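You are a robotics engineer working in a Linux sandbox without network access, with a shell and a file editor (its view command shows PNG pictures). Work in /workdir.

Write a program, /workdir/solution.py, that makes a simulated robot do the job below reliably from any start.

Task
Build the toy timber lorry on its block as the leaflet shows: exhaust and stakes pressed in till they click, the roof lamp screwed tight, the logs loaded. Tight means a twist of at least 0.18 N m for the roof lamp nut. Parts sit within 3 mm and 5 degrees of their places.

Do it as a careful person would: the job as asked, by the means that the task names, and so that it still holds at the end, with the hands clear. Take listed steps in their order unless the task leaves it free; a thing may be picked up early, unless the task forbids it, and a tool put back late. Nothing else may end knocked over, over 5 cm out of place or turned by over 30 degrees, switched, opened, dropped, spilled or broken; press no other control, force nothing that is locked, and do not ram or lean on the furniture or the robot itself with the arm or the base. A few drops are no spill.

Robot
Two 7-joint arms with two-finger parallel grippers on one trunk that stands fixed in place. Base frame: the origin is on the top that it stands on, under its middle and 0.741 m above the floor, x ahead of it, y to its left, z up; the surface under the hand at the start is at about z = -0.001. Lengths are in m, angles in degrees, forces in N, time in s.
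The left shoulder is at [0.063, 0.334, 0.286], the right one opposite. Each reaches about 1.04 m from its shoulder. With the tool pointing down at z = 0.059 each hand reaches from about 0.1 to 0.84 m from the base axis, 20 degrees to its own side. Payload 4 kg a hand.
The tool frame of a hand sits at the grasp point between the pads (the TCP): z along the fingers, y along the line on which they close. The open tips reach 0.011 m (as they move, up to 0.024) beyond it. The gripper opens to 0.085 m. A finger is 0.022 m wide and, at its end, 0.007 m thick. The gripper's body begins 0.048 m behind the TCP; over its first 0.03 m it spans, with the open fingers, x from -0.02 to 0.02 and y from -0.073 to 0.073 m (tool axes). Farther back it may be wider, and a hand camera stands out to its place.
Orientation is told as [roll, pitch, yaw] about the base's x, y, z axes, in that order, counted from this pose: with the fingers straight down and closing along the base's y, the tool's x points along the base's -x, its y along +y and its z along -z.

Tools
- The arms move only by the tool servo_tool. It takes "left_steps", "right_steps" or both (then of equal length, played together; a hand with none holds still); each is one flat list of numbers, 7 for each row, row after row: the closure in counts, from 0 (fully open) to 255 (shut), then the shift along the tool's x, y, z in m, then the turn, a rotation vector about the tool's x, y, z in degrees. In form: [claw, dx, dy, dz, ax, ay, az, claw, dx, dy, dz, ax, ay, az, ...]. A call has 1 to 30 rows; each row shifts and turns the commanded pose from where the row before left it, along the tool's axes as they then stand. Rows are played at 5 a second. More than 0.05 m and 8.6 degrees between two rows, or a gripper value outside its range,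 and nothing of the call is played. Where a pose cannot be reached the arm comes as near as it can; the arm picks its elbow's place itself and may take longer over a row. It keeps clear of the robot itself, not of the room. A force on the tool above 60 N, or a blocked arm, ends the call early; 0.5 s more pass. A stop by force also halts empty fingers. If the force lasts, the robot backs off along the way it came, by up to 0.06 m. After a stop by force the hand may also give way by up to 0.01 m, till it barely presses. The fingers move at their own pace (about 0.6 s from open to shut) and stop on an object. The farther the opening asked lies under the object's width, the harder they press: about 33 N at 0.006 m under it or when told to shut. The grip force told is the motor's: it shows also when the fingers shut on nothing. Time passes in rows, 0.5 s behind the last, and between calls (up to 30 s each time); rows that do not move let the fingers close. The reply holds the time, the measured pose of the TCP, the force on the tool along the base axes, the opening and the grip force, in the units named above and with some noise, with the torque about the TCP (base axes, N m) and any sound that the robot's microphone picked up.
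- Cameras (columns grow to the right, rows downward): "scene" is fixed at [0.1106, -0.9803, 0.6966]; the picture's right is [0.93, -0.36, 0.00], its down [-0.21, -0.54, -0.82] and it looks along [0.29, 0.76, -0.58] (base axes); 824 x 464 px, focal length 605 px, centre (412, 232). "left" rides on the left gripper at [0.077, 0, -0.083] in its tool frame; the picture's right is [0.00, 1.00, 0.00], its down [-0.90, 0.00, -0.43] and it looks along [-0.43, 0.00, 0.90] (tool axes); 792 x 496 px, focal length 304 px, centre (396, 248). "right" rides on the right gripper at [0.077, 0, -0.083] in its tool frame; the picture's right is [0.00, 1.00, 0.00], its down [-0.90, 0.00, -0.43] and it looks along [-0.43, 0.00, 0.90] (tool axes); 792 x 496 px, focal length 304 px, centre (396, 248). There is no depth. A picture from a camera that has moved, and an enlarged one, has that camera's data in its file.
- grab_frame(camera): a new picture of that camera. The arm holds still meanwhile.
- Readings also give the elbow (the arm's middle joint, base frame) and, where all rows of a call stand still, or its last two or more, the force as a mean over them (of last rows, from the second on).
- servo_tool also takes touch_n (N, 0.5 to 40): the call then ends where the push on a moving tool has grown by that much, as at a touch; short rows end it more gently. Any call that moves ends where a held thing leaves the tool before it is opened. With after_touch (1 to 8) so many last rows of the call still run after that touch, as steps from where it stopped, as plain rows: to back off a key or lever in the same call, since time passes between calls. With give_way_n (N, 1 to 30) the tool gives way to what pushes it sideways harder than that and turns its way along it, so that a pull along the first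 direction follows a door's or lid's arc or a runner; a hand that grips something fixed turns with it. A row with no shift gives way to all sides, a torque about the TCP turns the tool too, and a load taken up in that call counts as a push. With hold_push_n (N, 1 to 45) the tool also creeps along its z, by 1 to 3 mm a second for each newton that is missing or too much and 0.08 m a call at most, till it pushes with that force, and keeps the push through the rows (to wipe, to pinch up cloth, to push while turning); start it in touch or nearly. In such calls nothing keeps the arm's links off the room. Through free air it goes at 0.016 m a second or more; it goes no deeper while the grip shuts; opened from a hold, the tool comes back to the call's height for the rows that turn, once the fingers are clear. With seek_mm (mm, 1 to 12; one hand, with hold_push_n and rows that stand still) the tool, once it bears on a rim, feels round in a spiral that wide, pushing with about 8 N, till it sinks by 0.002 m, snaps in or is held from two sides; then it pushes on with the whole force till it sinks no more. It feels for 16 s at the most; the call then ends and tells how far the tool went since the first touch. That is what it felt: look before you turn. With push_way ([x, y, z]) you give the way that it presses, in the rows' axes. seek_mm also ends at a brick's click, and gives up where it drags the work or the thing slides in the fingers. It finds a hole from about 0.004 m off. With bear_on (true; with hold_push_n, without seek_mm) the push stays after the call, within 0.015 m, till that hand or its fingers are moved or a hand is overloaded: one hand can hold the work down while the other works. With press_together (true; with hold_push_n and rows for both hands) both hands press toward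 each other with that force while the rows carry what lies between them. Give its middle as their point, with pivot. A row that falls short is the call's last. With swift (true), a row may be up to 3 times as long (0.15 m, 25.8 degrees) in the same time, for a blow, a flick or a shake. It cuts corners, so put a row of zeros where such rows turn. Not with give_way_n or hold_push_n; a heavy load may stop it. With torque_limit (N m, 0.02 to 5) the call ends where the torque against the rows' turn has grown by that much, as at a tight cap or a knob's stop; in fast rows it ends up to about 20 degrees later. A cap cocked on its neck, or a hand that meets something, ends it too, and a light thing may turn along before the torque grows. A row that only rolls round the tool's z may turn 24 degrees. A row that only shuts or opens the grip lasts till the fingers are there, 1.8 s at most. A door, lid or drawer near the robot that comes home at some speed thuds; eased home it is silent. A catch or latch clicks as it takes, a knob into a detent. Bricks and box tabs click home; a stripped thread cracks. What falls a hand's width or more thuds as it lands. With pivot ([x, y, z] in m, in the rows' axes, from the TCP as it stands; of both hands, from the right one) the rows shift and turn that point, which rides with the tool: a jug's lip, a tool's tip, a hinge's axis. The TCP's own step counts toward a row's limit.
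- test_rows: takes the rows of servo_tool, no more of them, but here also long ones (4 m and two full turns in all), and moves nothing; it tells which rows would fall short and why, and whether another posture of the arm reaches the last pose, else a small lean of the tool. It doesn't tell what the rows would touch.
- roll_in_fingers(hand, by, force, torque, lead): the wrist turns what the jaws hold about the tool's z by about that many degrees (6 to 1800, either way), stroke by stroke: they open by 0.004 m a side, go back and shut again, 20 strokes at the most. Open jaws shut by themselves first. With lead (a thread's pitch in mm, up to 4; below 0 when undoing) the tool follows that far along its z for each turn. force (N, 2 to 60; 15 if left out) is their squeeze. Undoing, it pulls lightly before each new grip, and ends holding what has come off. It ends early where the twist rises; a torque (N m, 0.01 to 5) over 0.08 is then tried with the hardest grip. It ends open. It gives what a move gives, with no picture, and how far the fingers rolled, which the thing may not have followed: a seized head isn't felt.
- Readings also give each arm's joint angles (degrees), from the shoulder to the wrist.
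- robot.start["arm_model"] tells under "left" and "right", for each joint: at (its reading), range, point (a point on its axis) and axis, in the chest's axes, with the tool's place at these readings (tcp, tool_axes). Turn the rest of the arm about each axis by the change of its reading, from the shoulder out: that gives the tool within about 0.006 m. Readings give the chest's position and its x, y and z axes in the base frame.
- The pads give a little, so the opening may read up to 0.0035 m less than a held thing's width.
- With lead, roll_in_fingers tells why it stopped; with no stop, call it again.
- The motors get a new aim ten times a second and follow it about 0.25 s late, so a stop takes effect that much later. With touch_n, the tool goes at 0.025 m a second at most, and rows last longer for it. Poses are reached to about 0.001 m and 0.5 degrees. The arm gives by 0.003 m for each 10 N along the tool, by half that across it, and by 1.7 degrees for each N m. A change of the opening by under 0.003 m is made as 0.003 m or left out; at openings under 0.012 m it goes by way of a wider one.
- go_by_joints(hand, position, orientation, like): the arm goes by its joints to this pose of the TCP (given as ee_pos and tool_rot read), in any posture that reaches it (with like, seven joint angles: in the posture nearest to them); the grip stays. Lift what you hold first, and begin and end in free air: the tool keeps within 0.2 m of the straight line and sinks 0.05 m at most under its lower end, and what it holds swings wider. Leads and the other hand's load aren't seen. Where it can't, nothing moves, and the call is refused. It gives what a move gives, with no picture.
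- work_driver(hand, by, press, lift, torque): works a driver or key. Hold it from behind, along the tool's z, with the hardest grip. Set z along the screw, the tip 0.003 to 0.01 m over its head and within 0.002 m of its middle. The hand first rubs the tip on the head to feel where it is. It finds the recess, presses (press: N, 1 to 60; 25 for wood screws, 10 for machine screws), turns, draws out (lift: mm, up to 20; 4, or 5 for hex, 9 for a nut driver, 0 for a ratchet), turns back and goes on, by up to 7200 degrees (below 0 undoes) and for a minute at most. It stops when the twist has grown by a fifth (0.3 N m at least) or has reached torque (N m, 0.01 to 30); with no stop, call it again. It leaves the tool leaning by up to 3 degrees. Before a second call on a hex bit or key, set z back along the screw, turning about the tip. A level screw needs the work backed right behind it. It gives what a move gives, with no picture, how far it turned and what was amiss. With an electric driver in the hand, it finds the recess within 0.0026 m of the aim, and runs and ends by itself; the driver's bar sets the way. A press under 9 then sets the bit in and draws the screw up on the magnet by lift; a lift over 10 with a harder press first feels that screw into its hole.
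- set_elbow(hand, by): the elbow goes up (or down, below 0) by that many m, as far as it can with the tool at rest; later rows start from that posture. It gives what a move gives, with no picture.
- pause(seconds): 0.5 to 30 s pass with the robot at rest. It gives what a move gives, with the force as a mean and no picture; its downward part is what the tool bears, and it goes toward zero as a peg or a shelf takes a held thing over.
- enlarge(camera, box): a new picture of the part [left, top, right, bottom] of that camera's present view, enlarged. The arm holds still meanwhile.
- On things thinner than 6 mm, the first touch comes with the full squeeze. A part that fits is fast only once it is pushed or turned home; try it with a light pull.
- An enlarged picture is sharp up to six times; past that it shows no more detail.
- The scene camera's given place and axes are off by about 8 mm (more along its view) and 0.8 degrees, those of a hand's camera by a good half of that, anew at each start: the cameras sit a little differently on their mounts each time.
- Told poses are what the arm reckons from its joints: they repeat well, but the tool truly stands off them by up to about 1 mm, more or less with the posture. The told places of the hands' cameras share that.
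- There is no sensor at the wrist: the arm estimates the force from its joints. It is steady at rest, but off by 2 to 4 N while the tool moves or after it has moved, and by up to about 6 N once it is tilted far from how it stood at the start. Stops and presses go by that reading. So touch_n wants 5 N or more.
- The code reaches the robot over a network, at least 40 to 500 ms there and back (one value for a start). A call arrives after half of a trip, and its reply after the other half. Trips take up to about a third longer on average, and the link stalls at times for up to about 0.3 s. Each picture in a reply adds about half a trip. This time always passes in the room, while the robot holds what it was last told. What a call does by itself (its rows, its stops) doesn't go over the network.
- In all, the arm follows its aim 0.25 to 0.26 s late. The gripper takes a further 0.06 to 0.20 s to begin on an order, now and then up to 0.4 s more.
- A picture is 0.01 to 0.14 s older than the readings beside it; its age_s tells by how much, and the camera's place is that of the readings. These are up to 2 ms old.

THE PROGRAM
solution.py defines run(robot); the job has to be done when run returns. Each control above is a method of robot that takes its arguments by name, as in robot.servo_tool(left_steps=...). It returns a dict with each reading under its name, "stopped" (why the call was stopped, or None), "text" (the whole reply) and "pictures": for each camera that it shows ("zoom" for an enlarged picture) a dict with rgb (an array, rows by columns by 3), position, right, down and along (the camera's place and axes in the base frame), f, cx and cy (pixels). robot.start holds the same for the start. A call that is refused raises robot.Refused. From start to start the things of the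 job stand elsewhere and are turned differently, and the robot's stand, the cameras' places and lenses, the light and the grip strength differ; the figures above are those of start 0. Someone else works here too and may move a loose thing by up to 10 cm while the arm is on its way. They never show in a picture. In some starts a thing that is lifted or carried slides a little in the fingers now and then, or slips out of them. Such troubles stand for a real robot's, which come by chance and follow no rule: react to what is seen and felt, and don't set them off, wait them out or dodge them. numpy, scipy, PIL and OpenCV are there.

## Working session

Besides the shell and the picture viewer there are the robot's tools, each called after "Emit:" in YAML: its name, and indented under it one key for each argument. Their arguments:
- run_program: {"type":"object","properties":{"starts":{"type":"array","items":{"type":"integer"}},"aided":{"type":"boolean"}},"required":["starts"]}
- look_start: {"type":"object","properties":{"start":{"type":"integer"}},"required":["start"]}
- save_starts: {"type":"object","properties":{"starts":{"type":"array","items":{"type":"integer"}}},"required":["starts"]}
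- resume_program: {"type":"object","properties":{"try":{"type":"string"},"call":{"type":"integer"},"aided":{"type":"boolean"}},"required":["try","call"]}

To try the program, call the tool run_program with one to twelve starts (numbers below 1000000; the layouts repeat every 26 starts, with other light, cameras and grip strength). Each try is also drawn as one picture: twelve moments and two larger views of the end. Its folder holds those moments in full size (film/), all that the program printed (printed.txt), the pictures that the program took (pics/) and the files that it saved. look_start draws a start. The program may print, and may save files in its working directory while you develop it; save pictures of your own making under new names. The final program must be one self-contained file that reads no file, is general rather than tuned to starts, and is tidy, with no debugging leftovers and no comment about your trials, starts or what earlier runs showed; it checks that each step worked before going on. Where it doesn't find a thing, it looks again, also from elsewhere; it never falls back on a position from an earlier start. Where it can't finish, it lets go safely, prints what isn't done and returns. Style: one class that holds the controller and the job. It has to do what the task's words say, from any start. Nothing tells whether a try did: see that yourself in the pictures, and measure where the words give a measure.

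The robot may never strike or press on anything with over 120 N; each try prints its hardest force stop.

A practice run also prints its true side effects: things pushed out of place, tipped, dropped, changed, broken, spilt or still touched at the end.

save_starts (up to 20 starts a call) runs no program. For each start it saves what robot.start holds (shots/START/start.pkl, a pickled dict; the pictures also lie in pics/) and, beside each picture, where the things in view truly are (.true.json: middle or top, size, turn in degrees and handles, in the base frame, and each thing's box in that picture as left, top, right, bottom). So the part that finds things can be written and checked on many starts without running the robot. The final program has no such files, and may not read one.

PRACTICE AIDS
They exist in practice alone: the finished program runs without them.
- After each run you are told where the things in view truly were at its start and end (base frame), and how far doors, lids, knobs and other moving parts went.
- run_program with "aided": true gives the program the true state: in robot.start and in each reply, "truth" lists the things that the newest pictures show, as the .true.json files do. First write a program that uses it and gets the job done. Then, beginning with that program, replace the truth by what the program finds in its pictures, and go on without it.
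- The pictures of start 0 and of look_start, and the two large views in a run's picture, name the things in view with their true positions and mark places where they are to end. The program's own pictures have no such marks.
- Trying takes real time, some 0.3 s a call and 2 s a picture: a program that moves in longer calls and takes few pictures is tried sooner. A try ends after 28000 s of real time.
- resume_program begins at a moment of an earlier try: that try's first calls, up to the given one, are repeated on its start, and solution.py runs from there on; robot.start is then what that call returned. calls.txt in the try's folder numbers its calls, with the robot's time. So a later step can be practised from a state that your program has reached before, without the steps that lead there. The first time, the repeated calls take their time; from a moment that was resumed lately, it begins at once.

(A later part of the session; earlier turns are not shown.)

Emit:
run_program:
  starts: [57,43,44,45,46,47,48,49,50,51,52,53]

```text
start 57: the program ran to its end; ended at 2424 s after 862 calls; force stops 0; side effects: none; picture: runs/029_start57/film.png
truly, at the start (base frame, m): building block middle [0.313, 0.008, 0.029], turned -90.0 degrees; lorry underframe middle [0.454, 0.102, 0.059], turned 102.0 degrees; lorry wheel set middle [0.064, 0.228, 0.023], turned 144.0 degrees; lorry wheel set middle [0.35, 0.196, 0.033], turned 153.0 degrees; lorry wheel set middle [0.2, 0.435, 0.028], turned 154.0 degrees; lorry deck middle [0.146, -0.12, 0.017], turned 91.0 degrees; lorry bonnet middle [0.352, 0.394, 0.024], turned 124.0 degrees; lorry cab middle [0.599, 0.278, 0.027], turned 151.0 degrees; toy log middle [0.167, -0.371, 0.018], turned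 91.0 degrees; toy log middle [0.346, -0.37, 0.018], turned 57.0 degrees; toy log middle [0.467, -0.22, 0.018], turned 74.0 degrees; roof lamp nut middle [0.285, 0.44, 0.017], turned 23.0 degrees; yellow log stake middle [0.232, -0.177, 0.037], turned -90.0 degrees; yellow log stake middle [0.232, -0.221, 0.037], turned -90.0 degrees; yellow log stake middle [0.232, -0.265, 0.037], turned -90.0 degrees; yellow log stake middle [0.232, -0.309, 0.037], turned -90.0 degrees
truly, at the end (base frame, m): building block middle [0.313, 0.008, 0.029], turned -90.0 degrees; lorry underframe middle [0.313, 0.008, 0.089], turned -90.0 degrees; lorry wheel set middle [0.313, -0.022, 0.054], turned 90.0 degrees; lorry wheel set middle [0.312, 0.08, 0.054], turned 90.0 degrees; lorry wheel set middle [0.313, -0.074, 0.054], turned 90.0 degrees; lorry deck middle [0.313, 0.008, 0.072], turned -90.0 degrees; lorry bonnet middle [0.313, 0.105, 0.088], turned -90.0 degrees; lorry cab middle [0.313, 0.054, 0.101], turned -90.0 degrees; toy log middle [0.167, -0.371, 0.018], turned 91.0 degrees; toy log middle [0.304, -0.048, 0.082], turned -90.0 degrees; toy log middle [0.321, -0.048, 0.082], turned -90.0 degrees; roof lamp nut middle [0.313, 0.058, 0.14], turned -99.0 degrees; yellow log stake middle [0.336, -0.012, 0.089], turned 128.0 degrees; yellow log stake middle [0.29, -0.012, 0.089], turned 100.0 degrees; yellow log stake middle [0.336, -0.086, 0.089], turned 34.0 degrees; yellow log stake middle [0.29, -0.086, 0.089], turned 57.0 degrees
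Not done: log (the log lies where no hand can grip it)

start 43: the program ran to its end; ended at 1403 s after 706 calls; force stops 0; side effects: none; picture: runs/029_start43/film.png
truly, at the start (base frame, m): building block middle [0.342, -0.035, 0.023], turned -95.0 degrees; lorry underframe middle [0.469, -0.023, 0.053], turned -97.0 degrees; lorry wheel set middle [0.316, 0.411, 0.022], turned -32.0 degrees; lorry wheel set middle [0.19, 0.289, 0.016], turned 3.0 degrees; lorry wheel set middle [0.292, 0.315, 0.026], turned -95.0 degrees; lorry deck middle [0.235, -0.025, 0.014], turned -95.0 degrees; lorry bonnet middle [0.44, 0.16, 0.017], turned 159.0 degrees; lorry cab middle [0.391, 0.318, 0.03], turned -100.0 degrees; toy log middle [0.135, -0.134, 0.001], turned -110.0 degrees; toy log middle [0.145, -0.267, 0.001], turned 88.0 degrees; toy log middle [0.379, -0.293, 0.011], turned -173.0 degrees; roof lamp nut middle [0.519, 0.166, 0.015], turned -26.0 degrees; yellow log stake middle [0.246, -0.212, 0.03], turned -95.0 degrees; yellow log stake middle [0.242, -0.256, 0.03], turned -95.0 degrees; yellow log stake middle [0.238, -0.3, 0.03], turned -95.0 degrees; yellow log stake middle [0.234, -0.343, 0.03], turned -95.0 degrees
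truly, at the end (base frame, m): building block middle [0.342, -0.035, 0.023], turned -95.0 degrees; lorry underframe middle [0.342, -0.035, 0.083], turned -95.0 degrees; lorry wheel set middle [0.34, -0.065, 0.048], turned -95.0 degrees; lorry wheel set middle [0.336, -0.117, 0.048], turned -95.0 degrees; lorry wheel set middle [0.349, 0.037, 0.048], turned -95.0 degrees; lorry deck middle [0.343, -0.035, 0.066], turned -95.0 degrees; lorry bonnet middle [0.351, 0.061, 0.081], turned -95.0 degrees; lorry cab middle [0.347, 0.01, 0.094], turned -94.0 degrees; toy log middle [0.329, -0.09, 0.075], turned -95.0 degrees; toy log middle [0.338, -0.092, 0.089], turned -95.0 degrees; toy log middle [0.347, -0.093, 0.075], turned -95.0 degrees; roof lamp nut middle [0.347, 0.015, 0.133], turned -51.0 degrees; yellow log stake middle [0.364, -0.057, 0.082], turned -33.0 degrees; yellow log stake middle [0.318, -0.053, 0.082], turned -65.0 degrees; yellow log stake middle [0.357, -0.13, 0.082], turned -4.0 degrees; yellow log stake middle [0.312, -0.126, 0.082], turned 5.0 degrees
The lorry is built and loaded.

start 44: the program ran to its end; ended at 1315 s after 631 calls; force stops 0; side effects: none; picture: runs/029_start44/film.png
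truly, at the start (base frame, m): building block middle [0.331, 0.023, 0.025], turned -89.0 degrees; lorry underframe middle [0.475, 0.037, 0.055], turned 104.0 degrees; lorry wheel set middle [0.14, 0.191, 0.019], turned -172.0 degrees; lorry wheel set middle [0.276, 0.424, 0.029], turned 78.0 degrees; lorry wheel set middle [0.243, 0.365, 0.029], turned -89.0 degrees; lorry deck middle [0.224, 0.02, 0.016], turned -89.0 degrees; lorry bonnet middle [0.308, 0.253, 0.02], turned -48.0 degrees; lorry cab middle [0.614, 0.363, 0.023], turned -14.0 degrees; toy log middle [0.095, -0.141, 0.004], turned 58.0 degrees; toy log middle [0.296, -0.364, 0.014], turned 49.0 degrees; toy log middle [0.214, -0.373, 0.014], turned 110.0 degrees; roof lamp nut middle [0.444, 0.186, 0.018], turned -140.0 degrees; yellow log stake middle [0.255, -0.164, 0.033], turned -89.0 degrees; yellow log stake middle [0.256, -0.208, 0.033], turned -89.0 degrees; yellow log stake middle [0.256, -0.252, 0.033], turned -89.0 degrees; yellow log stake middle [0.257, -0.296, 0.033], turned -89.0 degrees
truly, at the end (base frame, m): building block middle [0.331, 0.022, 0.025], turned -89.0 degrees; lorry underframe middle [0.331, 0.022, 0.085], turned -88.0 degrees; lorry wheel set middle [0.329, 0.095, 0.051], turned -88.0 degrees; lorry wheel set middle [0.334, -0.059, 0.051], turned 92.0 degrees; lorry wheel set middle [0.332, -0.008, 0.051], turned -88.0 degrees; lorry deck middle [0.331, 0.023, 0.068], turned -88.0 degrees; lorry bonnet middle [0.328, 0.119, 0.084], turned -88.0 degrees; lorry cab middle [0.33, 0.068, 0.097], turned -88.0 degrees; toy log middle [0.341, -0.034, 0.078], turned -88.0 degrees; toy log middle [0.324, -0.034, 0.078], turned 92.0 degrees; toy log middle [0.332, -0.034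, 0.091], turned 92.0 degrees; roof lamp nut middle [0.33, 0.072, 0.136], turned -100.0 degrees; yellow log stake middle [0.354, 0.003, 0.085], turned -88.0 degrees; yellow log stake middle [0.308, 0.002, 0.085], turned 155.0 degrees; yellow log stake middle [0.356, -0.071, 0.085], turned -18.0 degrees; yellow log stake middle [0.31, -0.072, 0.085], turned -109.0 degrees
The lorry is built and loaded.

start 45: the program ran to its end; ended at 1250 s after 649 calls; force stops 0; side effects: none; picture: runs/029_start45/film.png
truly, at the start (base frame, m): building block middle [0.363, 0.13, 0.027], turned -104.0 degrees; lorry underframe middle [0.459, 0.102, 0.057], turned -105.0 degrees; lorry wheel set middle [0.158, 0.142, 0.02], turned -74.0 degrees; lorry wheel set middle [0.211, 0.359, 0.02], turned -9.0 degrees; lorry wheel set middle [0.461, 0.624, 0.02], turned -135.0 degrees; lorry deck middle [0.259, 0.155, 0.018], turned -104.0 degrees; lorry bonnet middle [0.624, 0.329, 0.016], turned -172.0 degrees; lorry cab middle [0.483, 0.469, 0.034], turned -108.0 degrees; toy log middle [0.437, -0.183, 0.015], turned -107.0 degrees; toy log middle [0.197, -0.235, 0.015], turned 133.0 degrees; toy log middle [0.366, -0.032, 0.015], turned -11.0 degrees; roof lamp nut middle [0.579, 0.45, 0.019], turned 164.0 degrees; yellow log stake middle [0.241, -0.031, 0.034], turned -104.0 degrees; yellow log stake middle [0.231, -0.074, 0.034], turned -104.0 degrees; yellow log stake middle [0.22, -0.117, 0.034], turned -104.0 degrees; yellow log stake middle [0.21, -0.159, 0.034], turned -104.0 degrees
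truly, at the end (base frame, m): building block middle [0.363, 0.129, 0.027], turned -104.0 degrees; lorry underframe middle [0.363, 0.129, 0.087], turned -104.0 degrees; lorry wheel set middle [0.381, 0.199, 0.052], turned 76.0 degrees; lorry wheel set middle [0.356, 0.1, 0.052], turned -104.0 degrees; lorry wheel set middle [0.343, 0.049, 0.052], turned -104.0 degrees; lorry deck middle [0.362, 0.129, 0.07], turned -104.0 degrees; lorry bonnet middle [0.385, 0.222, 0.085], turned -103.0 degrees; lorry cab middle [0.373, 0.173, 0.098], turned -104.0 degrees; toy log middle [0.34, 0.076, 0.079], turned -104.0 degrees; toy log middle [0.348, 0.074, 0.093], turned 75.0 degrees; toy log middle [0.356, 0.071, 0.079], turned -105.0 degrees; roof lamp nut middle [0.375, 0.178, 0.137], turned -127.0 degrees; yellow log stake middle [0.38, 0.104, 0.086], turned -95.0 degrees; yellow log stake middle [0.335, 0.115, 0.086], turned 44.0 degrees; yellow log stake middle [0.362, 0.032, 0.086], turned -142.0 degrees; yellow log stake middle [0.317, 0.043, 0.086], turned 99.0 degrees
The lorry is built and loaded.

start 46: the program ran to its end; ended at 1661 s after 761 calls; force stops 0; side effects: none; picture: runs/029_start46/film.png
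truly, at the start (base frame, m): building block middle [0.357, 0.161, 0.025], turned -100.0 degrees; lorry underframe middle [0.48, 0.151, 0.055], turned -96.0 degrees; lorry wheel set middle [0.161, 0.24, 0.019], turned 4.0 degrees; lorry wheel set middle [0.433, 0.585, 0.024], turned -52.0 degrees; lorry wheel set middle [0.619, 0.443, 0.019], turned -5.0 degrees; lorry deck middle [0.251, 0.181, 0.016], turned -100.0 degrees; lorry bonnet middle [0.432, 0.425, 0.02], turned -13.0 degrees; lorry cab middle [0.229, 0.469, 0.023], turned -4.0 degrees; toy log middle [0.246, -0.186, 0.014], turned 164.0 degrees; toy log middle [0.152, -0.013, 0.011], turned 2.0 degrees; toy log middle [0.491, -0.157, 0.012], turned -1.0 degrees; roof lamp nut middle [0.191, 0.369, 0.008], turned -38.0 degrees; yellow log stake middle [0.244, -0.006, 0.033], turned -100.0 degrees; yellow log stake middle [0.236, -0.049, 0.033], turned -100.0 degrees; yellow log stake middle [0.228, -0.093, 0.033], turned -100.0 degrees; yellow log stake middle [0.22, -0.136, 0.033], turned -100.0 degrees
truly, at the end (base frame, m): building block middle [0.357, 0.161, 0.025], turned -100.0 degrees; lorry underframe middle [0.357, 0.161, 0.085], turned -100.0 degrees; lorry wheel set middle [0.369, 0.232, 0.051], turned 80.0 degrees; lorry wheel set middle [0.343, 0.081, 0.051], turned 80.0 degrees; lorry wheel set middle [0.351, 0.131, 0.051], turned -100.0 degrees; lorry deck middle [0.357, 0.161, 0.068], turned -100.0 degrees; lorry bonnet middle [0.374, 0.256, 0.084], turned -100.0 degrees; lorry cab middle [0.365, 0.205, 0.097], turned -101.0 degrees; toy log middle [0.338, 0.107, 0.078], turned -100.0 degrees; toy log middle [0.347, 0.105, 0.092], turned 80.0 degrees; toy log middle [0.355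, 0.104, 0.078], turned 80.0 degrees; roof lamp nut middle [0.366, 0.21, 0.136], turned -164.0 degrees; yellow log stake middle [0.376, 0.137, 0.085], turned 39.0 degrees; yellow log stake middle [0.33, 0.145, 0.085], turned 50.0 degrees; yellow log stake middle [0.362, 0.064, 0.085], turned -50.0 degrees; yellow log stake middle [0.317, 0.073, 0.085], turned 160.0 degrees
The lorry is built and loaded.

start 47: the program ran to its end; ended at 1433 s after 712 calls; force stops 0; side effects: none; picture: runs/029_start47/film.png
truly, at the start (base frame, m): building block middle [0.352, -0.133, 0.021], turned -78.0 degrees; lorry underframe middle [0.469, -0.108, 0.051], turned -78.0 degrees; lorry wheel set middle [0.235, 0.036, 0.025], turned -78.0 degrees; lorry wheel set middle [0.117, -0.012, 0.015], turned -99.0 degrees; lorry wheel set middle [0.34, 0.092, 0.025], turned 36.0 degrees; lorry deck middle [0.247, -0.154, 0.012], turned -78.0 degrees; lorry bonnet middle [0.273, 0.261, 0.016], turned 18.0 degrees; lorry cab middle [0.525, 0.206, 0.019], turned -21.0 degrees; toy log middle [0.422, -0.482, 0.01], turned -168.0 degrees; toy log middle [0.536, -0.295, 0.01], turned 86.0 degrees; toy log middle [0.277, -0.411, 0.01], turned 92.0 degrees; roof lamp nut middle [0.399, 0.247, 0.014], turned -49.0 degrees; yellow log stake middle [0.311, -0.33, 0.029], turned -78.0 degrees; yellow log stake middle [0.32, -0.373, 0.029], turned -78.0 degrees; yellow log stake middle [0.328, -0.416, 0.029], turned -78.0 degrees; yellow log stake middle [0.337, -0.459, 0.029], turned -78.0 degrees
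truly, at the end (base frame, m): building block middle [0.352, -0.133, 0.021], turned -78.0 degrees; lorry underframe middle [0.352, -0.133, 0.081], turned -78.0 degrees; lorry wheel set middle [0.336, -0.063, 0.047], turned -79.0 degrees; lorry wheel set middle [0.367, -0.213, 0.047], turned -79.0 degrees; lorry wheel set middle [0.357, -0.163, 0.047], turned 101.0 degrees; lorry deck middle [0.351, -0.133, 0.064], turned -78.0 degrees; lorry bonnet middle [0.332, -0.039, 0.08], turned -78.0 degrees; lorry cab middle [0.342, -0.088, 0.093], turned -79.0 degrees; toy log middle [0.363, -0.189, 0.088], turned 102.0 degrees; toy log middle [0.371, -0.187, 0.074], turned 102.0 degrees; toy log middle [0.354, -0.192, 0.074], turned 102.0 degrees; roof lamp nut middle [0.342, -0.084, 0.132], turned 65.0 degrees; yellow log stake middle [0.378, -0.148, 0.081], turned -9.0 degrees; yellow log stake middle [0.333, -0.157, 0.081], turned 101.0 degrees; yellow log stake middle [0.393, -0.221, 0.081], turned -166.0 degrees; yellow log stake middle [0.348, -0.23, 0.081], turned -158.0 degrees
The lorry is built and loaded.

start 48: the program ran to its end; ended at 1492 s after 681 calls; force stops 0; side effects: none; picture: runs/029_start48/film.png
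truly, at the start (base frame, m): building block middle [0.314, -0.008, 0.024], turned -84.0 degrees; lorry underframe middle [0.433, 0.005, 0.054], turned -84.0 degrees; lorry wheel set middle [0.09, 0.201, 0.017], turned 86.0 degrees; lorry wheel set middle [0.231, 0.337, 0.027], turned 172.0 degrees; lorry wheel set middle [0.327, 0.401, 0.027], turned 86.0 degrees; lorry deck middle [0.154, -0.012, 0.013], turned 109.0 degrees; lorry bonnet middle [0.468, 0.344, 0.015], turned -173.0 degrees; lorry cab middle [0.34, 0.21, 0.031], turned -116.0 degrees; toy log middle [0.497, -0.277, 0.012], turned -95.0 degrees; toy log middle [0.385, -0.335, 0.013], turned -60.0 degrees; toy log middle [0.418, -0.16, 0.012], turned -176.0 degrees; roof lamp nut middle [0.451, 0.195, 0.016], turned -8.0 degrees; yellow log stake middle [0.255, -0.2, 0.031], turned -84.0 degrees; yellow log stake middle [0.26, -0.244, 0.031], turned -84.0 degrees; yellow log stake middle [0.264, -0.288, 0.031], turned -84.0 degrees; yellow log stake middle [0.269, -0.332, 0.031], turned -84.0 degrees
truly, at the end (base frame, m): building block middle [0.314, -0.008, 0.024], turned -84.0 degrees; lorry underframe middle [0.314, -0.008, 0.084], turned -84.0 degrees; lorry wheel set middle [0.306, 0.064, 0.049], turned 97.0 degrees; lorry wheel set middle [0.317, -0.038, 0.049], turned -83.0 degrees; lorry wheel set middle [0.324, -0.089, 0.049], turned 97.0 degrees; lorry deck middle [0.314, -0.008, 0.067], turned -84.0 degrees; lorry bonnet middle [0.303, 0.088, 0.082], turned -83.0 degrees; lorry cab middle [0.309, 0.037, 0.095], turned -83.0 degrees; toy log middle [0.312, -0.066, 0.076], turned 97.0 degrees; toy log middle [0.321, -0.064, 0.09], turned -83.0 degrees; toy log middle [0.33, -0.063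, 0.076], turned -84.0 degrees; roof lamp nut middle [0.309, 0.042, 0.134], turned -37.0 degrees; yellow log stake middle [0.339, -0.025, 0.083], turned 15.0 degrees; yellow log stake middle [0.294, -0.03, 0.083], turned 146.0 degrees; yellow log stake middle [0.348, -0.099, 0.083], turned -152.0 degrees; yellow log stake middle [0.302, -0.104, 0.083], turned 164.0 degrees
The lorry is built and loaded.

start 49: the program ran to its end; ended at 1458 s after 757 calls; force stops 0; side effects: none; picture: runs/029_start49/film.png
truly, at the start (base frame, m): building block middle [0.323, 0.054, 0.024], turned -94.0 degrees; lorry underframe middle [0.439, 0.078, 0.054], turned 76.0 degrees; lorry wheel set middle [0.257, 0.248, 0.028], turned -94.0 degrees; lorry wheel set middle [0.405, 0.292, 0.028], turned 19.0 degrees; lorry wheel set middle [0.422, 0.436, 0.027], turned 34.0 degrees; lorry deck middle [0.216, 0.062, 0.015], turned -94.0 degrees; lorry bonnet middle [0.243, 0.498, 0.015], turned -82.0 degrees; lorry cab middle [0.164, 0.389, 0.027], turned 143.0 degrees; toy log middle [0.118, -0.037, 0.003], turned -103.0 degrees; toy log middle [0.428, -0.207, 0.013], turned -158.0 degrees; toy log middle [0.265, -0.308, 0.013], turned -18.0 degrees; roof lamp nut middle [0.584, 0.413, 0.007], turned 121.0 degrees; yellow log stake middle [0.229, -0.125, 0.032], turned -94.0 degrees; yellow log stake middle [0.225, -0.168, 0.032], turned -94.0 degrees; yellow log stake middle [0.222, -0.212, 0.032], turned -94.0 degrees; yellow log stake middle [0.219, -0.256, 0.032], turned -94.0 degrees
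truly, at the end (base frame, m): building block middle [0.323, 0.054, 0.024], turned -94.0 degrees; lorry underframe middle [0.323, 0.054, 0.084], turned -95.0 degrees; lorry wheel set middle [0.327, 0.126, 0.05], turned -94.0 degrees; lorry wheel set middle [0.32, 0.024, 0.05], turned 86.0 degrees; lorry wheel set middle [0.315, -0.028, 0.05], turned -94.0 degrees; lorry deck middle [0.322, 0.054, 0.067], turned -94.0 degrees; lorry bonnet middle [0.33, 0.15, 0.083], turned -94.0 degrees; lorry cab middle [0.326, 0.099, 0.096], turned -95.0 degrees; toy log middle [0.327, -0.003, 0.077], turned 86.0 degrees; toy log middle [0.309, -0.001, 0.077], turned -94.0 degrees; toy log middle [0.318, -0.003, 0.091], turned -94.0 degrees; roof lamp nut middle [0.327, 0.104, 0.135], turned 118.0 degrees; yellow log stake middle [0.344, 0.032, 0.084], turned 56.0 degrees; yellow log stake middle [0.298, 0.036, 0.084], turned -165.0 degrees; yellow log stake middle [0.338, -0.041, 0.084], turned 26.0 degrees; yellow log stake middle [0.292, -0.038, 0.084], turned 11.0 degrees
The lorry is built and loaded.

start 50: the program ran to its end; ended at 1607 s after 764 calls; force stops 0; side effects: none; picture: runs/029_start50/film.png
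truly, at the start (base frame, m): building block middle [0.332, 0.032, 0.022], turned -91.0 degrees; lorry underframe middle [0.444, 0.008, 0.052], turned -100.0 degrees; lorry wheel set middle [0.126, 0.032, 0.016], turned -79.0 degrees; lorry wheel set middle [0.179, 0.294, 0.021], turned -157.0 degrees; lorry wheel set middle [0.31, 0.44, 0.026], turned 87.0 degrees; lorry deck middle [0.225, 0.034, 0.013], turned -91.0 degrees; lorry bonnet middle [0.343, 0.249, 0.017], turned -124.0 degrees; lorry cab middle [0.111, 0.175, 0.02], turned -138.0 degrees; toy log middle [0.15, -0.123, 0.007], turned -162.0 degrees; toy log middle [0.186, -0.237, 0.011], turned -57.0 degrees; toy log middle [0.377, -0.342, 0.011], turned -84.0 degrees; roof lamp nut middle [0.509, 0.305, 0.015], turned -3.0 degrees; yellow log stake middle [0.249, -0.152, 0.03], turned -91.0 degrees; yellow log stake middle [0.249, -0.196, 0.03], turned -91.0 degrees; yellow log stake middle [0.248, -0.24, 0.03], turned -91.0 degrees; yellow log stake middle [0.248, -0.284, 0.03], turned -91.0 degrees
truly, at the end (base frame, m): building block middle [0.332, 0.032, 0.022], turned -91.0 degrees; lorry underframe middle [0.331, 0.032, 0.082], turned -91.0 degrees; lorry wheel set middle [0.333, 0.104, 0.048], turned 89.0 degrees; lorry wheel set middle [0.33, -0.049, 0.048], turned 89.0 degrees; lorry wheel set middle [0.331, 0.002, 0.048], turned 89.0 degrees; lorry deck middle [0.331, 0.032, 0.065], turned -91.0 degrees; lorry bonnet middle [0.333, 0.129, 0.081], turned -91.0 degrees; lorry cab middle [0.332, 0.078, 0.094], turned -92.0 degrees; toy log middle [0.33, -0.025, 0.089], turned 89.0 degrees; toy log middle [0.339, -0.025, 0.075], turned -91.0 degrees; toy log middle [0.322, -0.025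, 0.075], turned 89.0 degrees; roof lamp nut middle [0.332, 0.082, 0.133], turned 85.0 degrees; yellow log stake middle [0.354, 0.012, 0.082], turned -24.0 degrees; yellow log stake middle [0.308, 0.013, 0.082], turned -52.0 degrees; yellow log stake middle [0.352, -0.062, 0.082], turned 29.0 degrees; yellow log stake middle [0.307, -0.061, 0.082], turned -81.0 degrees
The lorry is built and loaded.

start 51: the program ran to its end; ended at 1233 s after 637 calls; force stops 0; side effects: none; picture: runs/029_start51/film.png
truly, at the start (base frame, m): building block middle [0.339, -0.033, 0.029], turned -102.0 degrees; lorry underframe middle [0.457, -0.057, 0.059], turned -102.0 degrees; lorry wheel set middle [0.175, 0.135, 0.023], turned 144.0 degrees; lorry wheel set middle [0.331, 0.331, 0.033], turned -13.0 degrees; lorry wheel set middle [0.191, 0.246, 0.023], turned 78.0 degrees; lorry deck middle [0.235, -0.012, 0.02], turned -102.0 degrees; lorry bonnet middle [0.608, 0.186, 0.014], turned -43.0 degrees; lorry cab middle [0.463, 0.171, 0.037], turned 16.0 degrees; toy log middle [0.323, -0.4, 0.018], turned 147.0 degrees; toy log middle [0.413, -0.24, 0.018], turned 124.0 degrees; toy log middle [0.119, -0.192, 0.008], turned 107.0 degrees; roof lamp nut middle [0.441, 0.374, 0.022], turned 17.0 degrees; yellow log stake middle [0.224, -0.198, 0.037], turned -102.0 degrees; yellow log stake middle [0.215, -0.241, 0.037], turned -102.0 degrees; yellow log stake middle [0.206, -0.284, 0.037], turned -102.0 degrees; yellow log stake middle [0.198, -0.328, 0.037], turned -102.0 degrees
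truly, at the end (base frame, m): building block middle [0.34, -0.033, 0.029], turned -102.0 degrees; lorry underframe middle [0.34, -0.033, 0.089], turned -101.0 degrees; lorry wheel set middle [0.354, 0.037, 0.055], turned -101.0 degrees; lorry wheel set middle [0.324, -0.113, 0.055], turned 79.0 degrees; lorry wheel set middle [0.334, -0.062, 0.055], turned 79.0 degrees; lorry deck middle [0.34, -0.033, 0.072], turned -101.0 degrees; lorry bonnet middle [0.358, 0.062, 0.088], turned -101.0 degrees; lorry cab middle [0.348, 0.012, 0.101], turned -101.0 degrees; toy log middle [0.328, -0.09, 0.096], turned -102.0 degrees; toy log middle [0.337, -0.09, 0.082], turned 78.0 degrees; toy log middle [0.32, -0.087, 0.082], turned -102.0 degrees; roof lamp nut middle [0.35, 0.016, 0.14], turned -53.0 degrees; yellow log stake middle [0.358, -0.057, 0.089], turned 172.0 degrees; yellow log stake middle [0.313, -0.048, 0.089], turned 129.0 degrees; yellow log stake middle [0.344, -0.129, 0.089], turned -111.0 degrees; yellow log stake middle [0.299, -0.12, 0.089], turned -151.0 degrees
The lorry is built and loaded.

start 52: the program ran to its end; ended at 1457 s after 731 calls; force stops 0; side effects: none; picture: runs/029_start52/film.png
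truly, at the start (base frame, m): building block middle [0.346, -0.104, 0.029], turned 91.0 degrees; lorry underframe middle [0.488, -0.075, 0.059], turned -82.0 degrees; lorry wheel set middle [0.607, 0.366, 0.022], turned 43.0 degrees; lorry wheel set middle [0.18, 0.099, 0.028], turned -56.0 degrees; lorry wheel set middle [0.403, 0.329, 0.028], turned -8.0 degrees; lorry deck middle [0.197, -0.305, 0.01], turned 88.0 degrees; lorry bonnet middle [0.142, 0.196, 0.013], turned -77.0 degrees; lorry cab middle [0.308, 0.321, 0.036], turned -63.0 degrees; toy log middle [0.398, -0.34, 0.017], turned -82.0 degrees; toy log middle [0.56, -0.275, 0.017], turned 78.0 degrees; toy log middle [0.407, -0.486, 0.017], turned -83.0 degrees; roof lamp nut middle [0.375, 0.144, 0.021], turned -66.0 degrees; yellow log stake middle [0.316, -0.286, 0.036], turned -82.0 degrees; yellow log stake middle [0.322, -0.329, 0.036], turned -82.0 degrees; yellow log stake middle [0.328, -0.373, 0.036], turned -82.0 degrees; yellow log stake middle [0.334, -0.416, 0.036], turned -82.0 degrees
truly, at the end (base frame, m): building block middle [0.346, -0.103, 0.029], turned 91.0 degrees; lorry underframe middle [0.346, -0.103, 0.089], turned 90.0 degrees; lorry wheel set middle [0.346, -0.021, 0.054], turned -89.0 degrees; lorry wheel set middle [0.347, -0.175, 0.054], turned -90.0 degrees; lorry wheel set middle [0.346, -0.073, 0.054], turned -89.0 degrees; lorry deck middle [0.347, -0.103, 0.072], turned 90.0 degrees; lorry bonnet middle [0.347, -0.2, 0.087], turned 90.0 degrees; lorry cab middle [0.347, -0.149, 0.1], turned 90.0 degrees; toy log middle [0.338, -0.046, 0.081], turned 90.0 degrees; toy log middle [0.355, -0.046, 0.081], turned -90.0 degrees; toy log middle [0.347, -0.046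, 0.095], turned 90.0 degrees; roof lamp nut middle [0.347, -0.153, 0.139], turned 75.0 degrees; yellow log stake middle [0.324, -0.083, 0.088], turned -12.0 degrees; yellow log stake middle [0.37, -0.083, 0.088], turned -138.0 degrees; yellow log stake middle [0.323, -0.009, 0.088], turned -169.0 degrees; yellow log stake middle [0.369, -0.009, 0.088], turned 60.0 degrees
The lorry is built and loaded.

start 53: the program ran to its end; ended at 3043 s after 1154 calls; force stops 0; side effects: none; picture: runs/029_start53/film.png
truly, at the start (base frame, m): building block middle [0.375, -0.015, 0.022], turned 92.0 degrees; lorry underframe middle [0.507, 0.066, 0.052], turned -101.0 degrees; lorry wheel set middle [0.167, 0.107, 0.016], turned 38.0 degrees; lorry wheel set middle [0.185, 0.208, 0.016], turned -96.0 degrees; lorry wheel set middle [0.386, 0.308, 0.026], turned -6.0 degrees; lorry deck middle [0.256, 0.028, 0.013], turned -97.0 degrees; lorry bonnet middle [0.616, 0.347, 0.007], turned -111.0 degrees; lorry cab middle [0.358, 0.448, 0.028], turned 76.0 degrees; toy log middle [0.361, -0.369, 0.011], turned 33.0 degrees; toy log middle [0.157, -0.138, 0.001], turned 70.0 degrees; toy log middle [0.48, -0.309, 0.011], turned 113.0 degrees; roof lamp nut middle [0.478, 0.268, 0.015], turned -139.0 degrees; yellow log stake middle [0.262, -0.159, 0.03], turned -97.0 degrees; yellow log stake middle [0.257, -0.203, 0.03], turned -97.0 degrees; yellow log stake middle [0.252, -0.247, 0.03], turned -97.0 degrees; yellow log stake middle [0.247, -0.29, 0.03], turned -97.0 degrees
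truly, at the end (base frame, m): building block middle [0.375, -0.015, 0.022], turned 92.0 degrees; lorry underframe middle [0.376, -0.015, 0.082], turned 92.0 degrees; lorry wheel set middle [0.378, -0.087, 0.048], turned 93.0 degrees; lorry wheel set middle [0.321, -0.034, 0.048], turned -172.0 degrees; lorry wheel set middle [0.375, 0.015, 0.048], turned -88.0 degrees; lorry deck middle [0.256, 0.028, 0.013], turned -97.0 degrees; lorry bonnet middle [0.616, 0.347, 0.007], turned -111.0 degrees; lorry cab middle [0.358, 0.448, 0.028], turned 76.0 degrees; toy log middle [0.361, -0.369, 0.011], turned 33.0 degrees; toy log middle [0.157, -0.138, 0.001], turned 70.0 degrees; toy log middle [0.48, -0.309, 0.011], turned 113.0 degrees; roof lamp nut middle [0.478, 0.268, 0.015], turned -139.0 degrees; yellow log stake middle [0.262, -0.159, 0.03], turned -97.0 degrees; yellow log stake middle [0.257, -0.203, 0.03], turned -97.0 degrees; yellow log stake middle [0.252, -0.247, 0.03], turned -97.0 degrees; yellow log stake middle [0.247, -0.29, 0.03], turned -97.0 degrees
Not done: wheel set (the wheel set is nowhere to be seen), deck, exhaust, bonnet, cab, nut, stake, stake, stake, stake, log, log, log
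```

```bash
cd /workdir/dev; grep -n 'STEP log' ../runs/029_start57/log.txt; awk '/STEP log \[-0.057  0.     0.086/{p=1} p' ../runs/029_start57/log.txt | grep -v TOUCH | head -24 | cut -c1-170; grep -n 'found log' ../runs/029_start57/log.txt; echo; grep -h 'plan log' ../runs/0{2[0-6]}_start5/log.txt ../runs/02[0-6]_start5/log.txt 2>/dev/null| tail -5 | cut -c1-180
```

```text
306:[559 1215s c59] === STEP log [-0.057 -0.008  0.072]
324:[590 1271s c61] === STEP log [-0.057  0.008  0.072]
342:[623 1344s c70] === STEP log [-0.057  0.     0.086]
[623 1344s c70] === STEP log [-0.057  0.     0.086]
[623 1344s c76] plan log right 24.1 grip (21.9 -0.0 21.2 | 180.0 45.0 0.0) pick (159.8 -395.6 33.9 | -160.7 42.2 -75.1) put (313.0 -26.3 133.6 | 179.8 44.9 89.9) 30
[628 1363s c77] refit log (163.0 -364.8 7.5 | 0.0 0.0 91.0) share 0.88 new 0.91 rating 1.13 [(35, 0)] 
[628 1363s c81] plan log NONE
[634 1388s c82] refit log (166.3 -371.2 18.4 | 0.0 -0.1 91.0) share 0.97 new 0.97 rating 1.22 [(72, 0)] 
[642 1416s c82] refit log (167.4 -371.9 17.2 | 0.0 -0.1 91.1) share 0.93 new 0.92 rating 1.18 [(131, 0)] 
[642 1416s c83] plan log left 8.0 grip (12.0 0.0 23.2 | 180.0 0.0 180.0) pick (171.2 -359.9 40.0 | 170.0 0.1 -88.9) put (313.0 -36.2 119.6 | -179.9 0.1 -90.0) 30
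[649 1437s c83] refit log (158.8 -373.0 7.4 | 0.0 -0.0 91.0) share 0.83 new 0.83 rating 1.08 [(31, 0)] 
[649 1437s c89] plan log NONE
[649 1437s c95] plan log NONE
[649 1437s c102] plan log NONE
[649 1437s c110] plan log NONE
[649 1437s c110] TROUBLE the log lies where no hand can grip it 
[649 1437s c116] plan log NONE
[652 1473s c117] refit log (166.5 -371.4 18.8 | -0.0 -0.2 91.1) share 0.95 new 0.97 rating 1.20 [(72, 0)] 
[661 1501s c117] refit log (167.5 -372.0 17.4 | 0.0 -0.1 91.1) share 0.94 new 0.94 rating 1.19 [(134, 0)] 
[661 1501s c118] plan log left 7.9 grip (12.0 0.0 23.2 | 180.0 0.0 180.0) pick (171.3 -359.9 40.2 | 170.0 0.1 -88.9) put (313.0 -36.2 119.6 | -179.9 0.1 -90.0) 30
[668 1522s c118] refit log (158.7 -373.0 7.3 | 0.0 -0.0 90.9) share 0.82 new 0.84 rating 1.07 [(30, 0)] 
[668 1522s c124] plan log NONE
[668 1522s c130] plan log NONE
[668 1522s c136] plan log NONE
[668 1522s c142] plan log NONE
[668 1522s c142] TROUBLE the log lies where no hand can grip it 
[668 1522s c148] plan log NONE
19:[38 99s c24] found log (467.5 -220.1 19.1 | -3.2 -1.4 74.3) True 
20:[38 99s c24] found log (346.6 -369.6 17.5 | 4.3 0.2 56.7) True 
21:[38 99s c24] found log (164.5 -374.0 12.9 | -14.2 1.1 91.4) True 

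[608 1312s c70] plan log right 10.6 grip (0.0 0.0 22.0 | 180.0 0.0 180.0) pick (349.5 -373.2 39.4 | 170.0 0.0 -123.5) put (304.2 -49.0 119.7 | -179.8 -0.0 -90.3) 30
[612 1319s c72] plan log right 10.8 grip (0.0 0.0 22.0 | 180.0 0.0 0.0) pick (349.9 -373.2 39.1 | 170.0 -0.0 -123.4) put (304.2 -49.0 119.7 | 179.8 0.0 89.7) 30
[635 1366s c78] plan log right 24.9 grip (9.9 -0.0 21.2 | 180.0 45.0 0.0) pick (165.8 -382.6 36.3 | 177.6 44.1 -90.5) put (323.9 -58.8 127.5 | 140.9 37.9 -116.8) 30
[640 1384s c80] plan log right 22.6 grip (9.9 -0.0 21.2 | 180.0 45.0 0.0) pick (166.8 -382.7 38.9 | 180.0 44.8 -88.8) put (323.9 -58.8 127.5 | 140.9 37.9 -116.8) 30
[644 1390s c83] plan log right 22.6 grip (9.9 -0.0 21.2 | 180.0 45.0 0.0) pick (166.6 -382.5 38.8 | 180.0 44.9 -88.9) put (323.9 -58.8 127.5 | 140.9 37.9 -116.8) 30
```

```bash
cd /workdir/dev; awk '/STEP wheel set \[-0.082/{p=1} p' ../runs/029_start53/log.txt | grep -v TOUCH | head -60 | cut -c1-190
```

```text
[230 509s c77] === STEP wheel set [-0.082  0.     0.045]
[248 544s c95] found wheel set (324.5 -34.3 35.6 | 9.0 4.4 57.4) False 
[252 551s c95] refit wheel set (337.6 -36.8 38.3 | 0.0 0.0 61.7) share 0.20 new 0.24 rating 0.45 [(-58, 0)] 
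[255 558s c99] found wheel set (351.1 -65.7 52.9 | 84.9 -2.3 1.5) False 
[259 564s c100] refit wheel set (351.5 -58.4 61.3 | 90.0 0.0 65.9) share 0.20 new 0.23 rating 0.44 [(-22, 0)] 
[259 564s c102] found wheel set (378.4 -90.8 68.4 | 2.8 -5.8 92.7) False 
[262 570s c102] refit wheel set (379.2 -86.9 48.1 | -0.2 0.0 92.9) share 0.64 new 0.73 rating 0.84 [(44, 0)] 
[287 645s c112] found wheel set (367.2 -86.6 72.5 | -0.8 -12.9 94.3) False 
[291 653s c112] refit wheel set (383.1 -85.2 76.6 | -0.0 0.0 92.4) share 0.42 new 0.42 rating 0.60 [(-23, 0)] 
[297 672s c118] found wheel set (362.5 -63.2 58.4 | 87.1 -5.9 -3.9) False 
[301 680s c118] refit wheel set (357.1 -65.1 60.2 | 67.6 0.0 45.9) share 0.34 new 0.54 rating 0.59 [(3, 0)] 
[315 727s c125] TROUBLE the wheel set is nowhere to be seen 
[339 779s c143] found wheel set (355.4 -68.7 61.2 | 85.7 -6.1 -2.1) False 
[343 787s c143] refit wheel set (358.4 -65.0 60.8 | 65.0 0.0 47.8) share 0.33 new 0.51 rating 0.57 [(1, 0)] 
[343 787s c145] found wheel set (377.9 9.7 69.1 | 1.1 5.5 86.6) False 
[347 793s c145] refit wheel set (376.5 14.9 48.7 | -0.5 0.0 91.5) share 0.67 new 0.77 rating 0.92 [(51, 0)] 
[373 869s c155] found wheel set (367.1 -87.0 72.7 | -0.0 -4.6 94.2) False 
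[377 877s c155] refit wheel set (383.8 -85.3 77.5 | 0.0 0.0 90.0) share 0.38 new 0.46 rating 0.56 [(-32, 0)] 
[396 938s c164] TROUBLE the wheel set is nowhere to be seen 
[417 985s c180] found wheel set (385.9 15.1 67.2 | -0.7 3.3 90.5) False 
[421 994s c181] refit wheel set (376.4 15.1 48.0 | -0.3 -0.0 91.6) share 0.69 new 0.80 rating 0.92 [(54, 0)] 
[424 1000s c185] found wheel set (352.1 -68.4 60.8 | 85.8 -1.2 7.5) False 
[428 1007s c185] refit wheel set (355.6 -59.0 96.4 | 90.0 0.0 71.6) share 0.18 new 0.17 rating 0.40 [(-23, 0)] 
[470 1146s c204] TROUBLE the wheel set is nowhere to be seen 
[491 1194s c220] found wheel set (385.7 15.0 67.2 | -0.3 2.9 91.4) False 
[495 1201s c220] refit wheel set (376.4 15.0 48.1 | -0.3 -0.0 91.6) share 0.70 new 0.79 rating 0.94 [(56, 0)] 
[498 1208s c225] found wheel set (355.3 -65.9 60.4 | 88.5 -6.4 -4.6) False 
[502 1215s c225] refit wheel set (352.0 -58.5 61.3 | 90.0 0.0 33.3) share 0.19 new 0.19 rating 0.44 [(-22, 0)] 
[502 1215s c227] found wheel set (378.3 -90.3 68.4 | 2.6 1.7 91.6) False 
[505 1221s c228] refit wheel set (378.8 -88.2 56.0 | 3.0 0.0 93.2) share 0.40 new 0.45 rating 0.62 [(4, 0)] 
[535 1313s c240] found wheel set (361.4 -63.9 57.0 | 86.2 -5.2 -0.5) False 
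[539 1321s c240] refit wheel set (357.4 -64.6 58.7 | 67.6 -0.0 46.1) share 0.34 new 0.55 rating 0.59 [(5, 0)] 
[552 1368s c246] TROUBLE the wheel set is nowhere to be seen 
[573 1413s c262] found wheel set (385.8 14.7 67.1 | -0.4 3.2 91.1) False 
[577 1421s c262] refit wheel set (376.4 15.2 47.9 | -0.2 0.0 91.6) share 0.70 new 0.80 rating 0.94 [(54, 0)] 
[580 1428s c267] found wheel set (352.1 -68.0 60.8 | 85.7 -1.6 7.2) False 
[584 1434s c267] refit wheel set (355.5 -60.4 56.0 | 73.6 0.0 57.3) share 0.23 new 0.43 rating 0.48 [(-6, 0)] 
[610 1514s c279] found wheel set (367.1 -87.0 72.2 | -0.5 -6.3 94.3) False 
[614 1523s c279] refit wheel set (385.4 -85.0 76.6 | 0.0 -0.0 91.5) share 0.37 new 0.38 rating 0.56 [(-34, 0)] 
[632 1587s c288] TROUBLE the wheel set is nowhere to be seen 
[656 1641s c307] found wheel set (355.8 -65.4 60.6 | 89.0 -6.7 7.2) False 
[660 1648s c307] refit wheel set (353.9 -57.7 61.3 | 90.0 0.0 33.1) share 0.22 new 0.24 rating 0.43 [(-20, 0)] 
[690 1742s c322] found wheel set (359.2 -60.4 55.3 | 90.3 -2.7 9.0) False 
[694 1750s c322] refit wheel set (356.9 -63.1 57.3 | 69.9 0.0 49.3) share 0.26 new 0.53 rating 0.51 [(-3, 0)] 
[707 1795s c328] TROUBLE the wheel set is nowhere to be seen 
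[728 1844s c347] found wheel set (385.6 15.3 67.1 | -0.6 1.7 91.2) False 
[732 1853s c347] refit wheel set (376.1 15.0 48.2 | -0.3 0.0 91.6) share 0.72 new 0.83 rating 0.97 [(63, 0)] 
[735 1860s c352] found wheel set (352.3 -68.0 60.8 | 85.8 -1.6 3.9) False 
[739 1867s c352] refit wheel set (353.9 -59.0 54.3 | 76.4 0.0 57.5) share 0.18 new 0.39 rating 0.43 [(-8, 0)] 
[739 1867s c355] found wheel set (378.7 -90.9 69.4 | 2.3 -7.4 90.5) False 
[743 1874s c355] refit wheel set (379.4 -86.8 48.9 | -0.6 0.0 92.7) share 0.66 new 0.75 rating 0.86 [(62, 0)] 
[785 2010s c371] TROUBLE the wheel set is nowhere to be seen 
[809 2064s c390] found wheel set (351.4 -68.3 59.9 | 86.8 -1.6 -8.7) False 
[813 2071s c390] refit wheel set (353.8 -59.1 55.1 | 77.5 0.0 59.2) share 0.24 new 0.42 rating 0.49 [(-5, 0)] 
[855 2207s c408] TROUBLE the wheel set is nowhere to be seen 
[879 2260s c428] found wheel set (348.2 -65.9 60.9 | 89.6 2.6 -5.5) False 
[883 2267s c428] refit wheel set (336.7 -45.1 61.1 | 90.0 -0.0 58.3) share 0.10 new 0.14 rating 0.29 [(-34, 0)] 
[883 2267s c430] found wheel set (322.6 -34.2 42.2 | 8.0 9.7 57.4) False 
[887 2274s c430] refit wheel set (335.0 -39.8 38.3 | 0.0 -0.0 55.4) share 0.16 new 0.18 rating 0.41 [(-73, 0)] 
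[930 2413s c447] TROUBLE the wheel set is nowhere to be seen 
```

View /workdir/runs/029_start53/film.png

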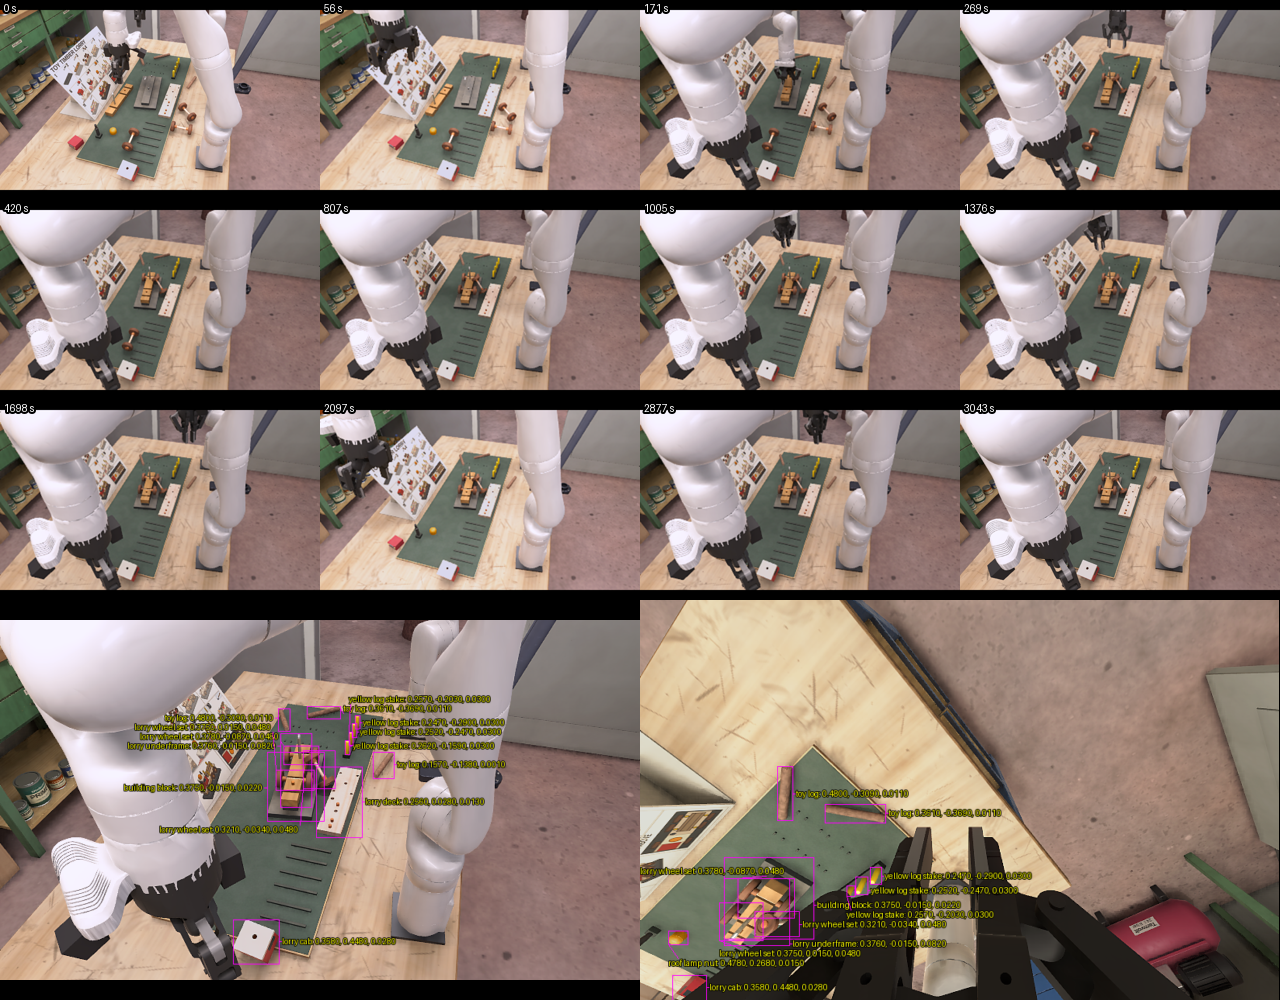

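```bash
cd /workdir/dev; awk '/STEP wheel set \[-0.03/{p=1} /STEP wheel set \[-0.082/{p=0} p' ../runs/029_start53/log.txt | grep -v 'TOUCH\|host' | head -40 | cut -c1-190; cat t38.py t32.py; python t38.py 029_start53 270 420 | cut -c1-120
```

```text
[108 228s c35] === STEP wheel set [-0.03   0.     0.045]
[108 228s c35] plan wheel set right 2.0 grip (0.0 37.9 36.5 | 180.0 0.0 180.0) pick (222.4 201.0 53.3 | 179.4 -4.5 84.0) put (336.3 12.3 82.5 | -179.6 0.1 -88.2) 27
[112 234s c35] refit wheel set (185.1 207.6 15.4 | 0.0 0.0 84.0) share 0.83 new 0.83 rating 1.07 [(96, 0)] 
[112 234s c36] plan wheel set right 1.7 grip (0.0 37.9 36.5 | 180.0 0.0 180.0) pick (222.7 203.7 51.9 | -180.0 0.0 84.0) put (336.3 12.3 82.5 | -179.6 0.1 -88.2) 27
[116 238s c36] refit wheel set (184.8 207.7 15.2 | 0.0 0.0 84.0) share 0.83 new 0.83 rating 1.08 [(192, 0)] 
[116 238s c36] plan wheel set right 1.6 grip (0.0 37.9 36.5 | 180.0 0.0 180.0) pick (222.5 203.7 51.7 | -180.0 0.0 84.0) put (336.3 12.3 82.5 | -179.6 0.1 -88.2) 27
[120 245s c36] gripped wheel set width 14.1 of 13.3 off (0.3 0.3 -0.2 | -0.3 0.2 0.1) 37.1
[126 256s c36] in hand wheel set (4.1 -0.7 13.6 | -2.4 -11.8 3.1) 0.62
[126 256s c36] lorry (-1.4 -0.6 1.0 | -0.9 -0.2 0.1) 0.91
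[128 259s c37]   > servo_tool | stopped in row 5 (right hand): the held thing left the tool
[128 259s c37] DROPPED wheel set [0.336 0.011 0.153]
[176 390s c66] found wheel set (366.8 -86.8 72.6 | -0.4 -4.2 94.3) False 
[180 398s c66] refit wheel set (382.8 -85.2 76.7 | -0.0 0.0 92.1) share 0.41 new 0.41 rating 0.60 [(-25, 0)] 
[197 457s c75] TROUBLE the wheel set is nowhere to be seen 
[197 457s c76] plan wheel set right 1.5 grip (0.0 37.9 36.5 | 180.0 0.0 0.0) pick (377.7 271.2 62.3 | 179.8 8.5 174.0) put (337.0 14.0 83.8 | -179.5 0.0 91.7) 27
[203 471s c76] refit wheel set (386.4 307.5 25.5 | -0.0 0.0 174.2) share 0.80 new 0.79 rating 1.05 [(84, 0)] 
[203 471s c76] plan wheel set right 1.6 grip (0.0 37.9 36.5 | 180.0 0.0 0.0) pick (382.6 269.9 62.0 | 180.0 0.0 174.2) put (337.0 14.0 83.8 | -179.5 0.0 91.7) 27
[208 477s c77] refit wheel set (386.4 307.6 25.3 | -0.0 -0.0 174.2) share 0.80 new 0.82 rating 1.05 [(164, 0)] 
[208 477s c77] plan wheel set right 1.4 grip (0.0 37.9 36.5 | 180.0 0.0 0.0) pick (382.6 269.9 61.8 | 180.0 -0.0 174.2) put (337.0 14.0 83.8 | -179.5 0.0 91.7) 27
[212 483s c77] gripped wheel set width 14.1 of 13.3 off (0.2 0.7 0.3 | 0.0 0.0 -0.3) 36.4
[218 493s c77] in hand wheel set (0.3 -0.1 0.6 | -0.1 -0.3 -0.2) 0.82
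[218 493s c77] lorry (1.4 0.5 -0.7 | 0.4 -0.3 -0.1) 0.83
[222 497s c77] in hand wheel set (-0.5 -0.0 -0.1 | 0.0 0.9 -0.0) 0.82
[222 497s c77] lorry (0.4 0.2 -0.2 | 0.0 -0.1 0.0) 0.84
[225 504s c77]   down (0.3 0.1 -1.3 | -0.1 0.1 -0.0) [-1.6, -0.2, 0.0]
[230 509s c77] SITS wheel set (-0.3 0.7 -0.4 | 0.4 -0.0 0.1) 0.78
# t38.py RUN clock0 clock1 : list the views in that time
from lib import *
for f in sorted(glob.glob(f'../runs/{sys.argv[1]}/v*.pkl')):
    d=pickle.load(open(f,'rb'))
    if float(sys.argv[2])<=d['read']['clock']<=float(sys.argv[3]): print(f[8:-4],end=' ')
from lib import *
ims=[]
for f in sys.argv[3:]:
    ims.append(cv2.imread('../runs/'+f+'.png'))
sheet(ims,int(sys.argv[1]),float(sys.argv[2]))
029_start53/v023 029_start53/v024 029_start53/v025 029_start53/v026 029_start53/v027 029_start53/v028 029_start53/v029 0
```

```bash
cd /workdir/dev; python t38.py 029_start53 250 290; echo; python t38.py 029_start53 548 566; python t32.py 2 0.8 029_start53/v020 029_start53/v021 $(python t38.py 029_start53 548 566)
```

```text
029_start53/v021 029_start53/v022 029_start53/v023 029_start53/v024 029_start53/v025 
029_start53/v049 029_start53/v050 029_start53/v051 
```

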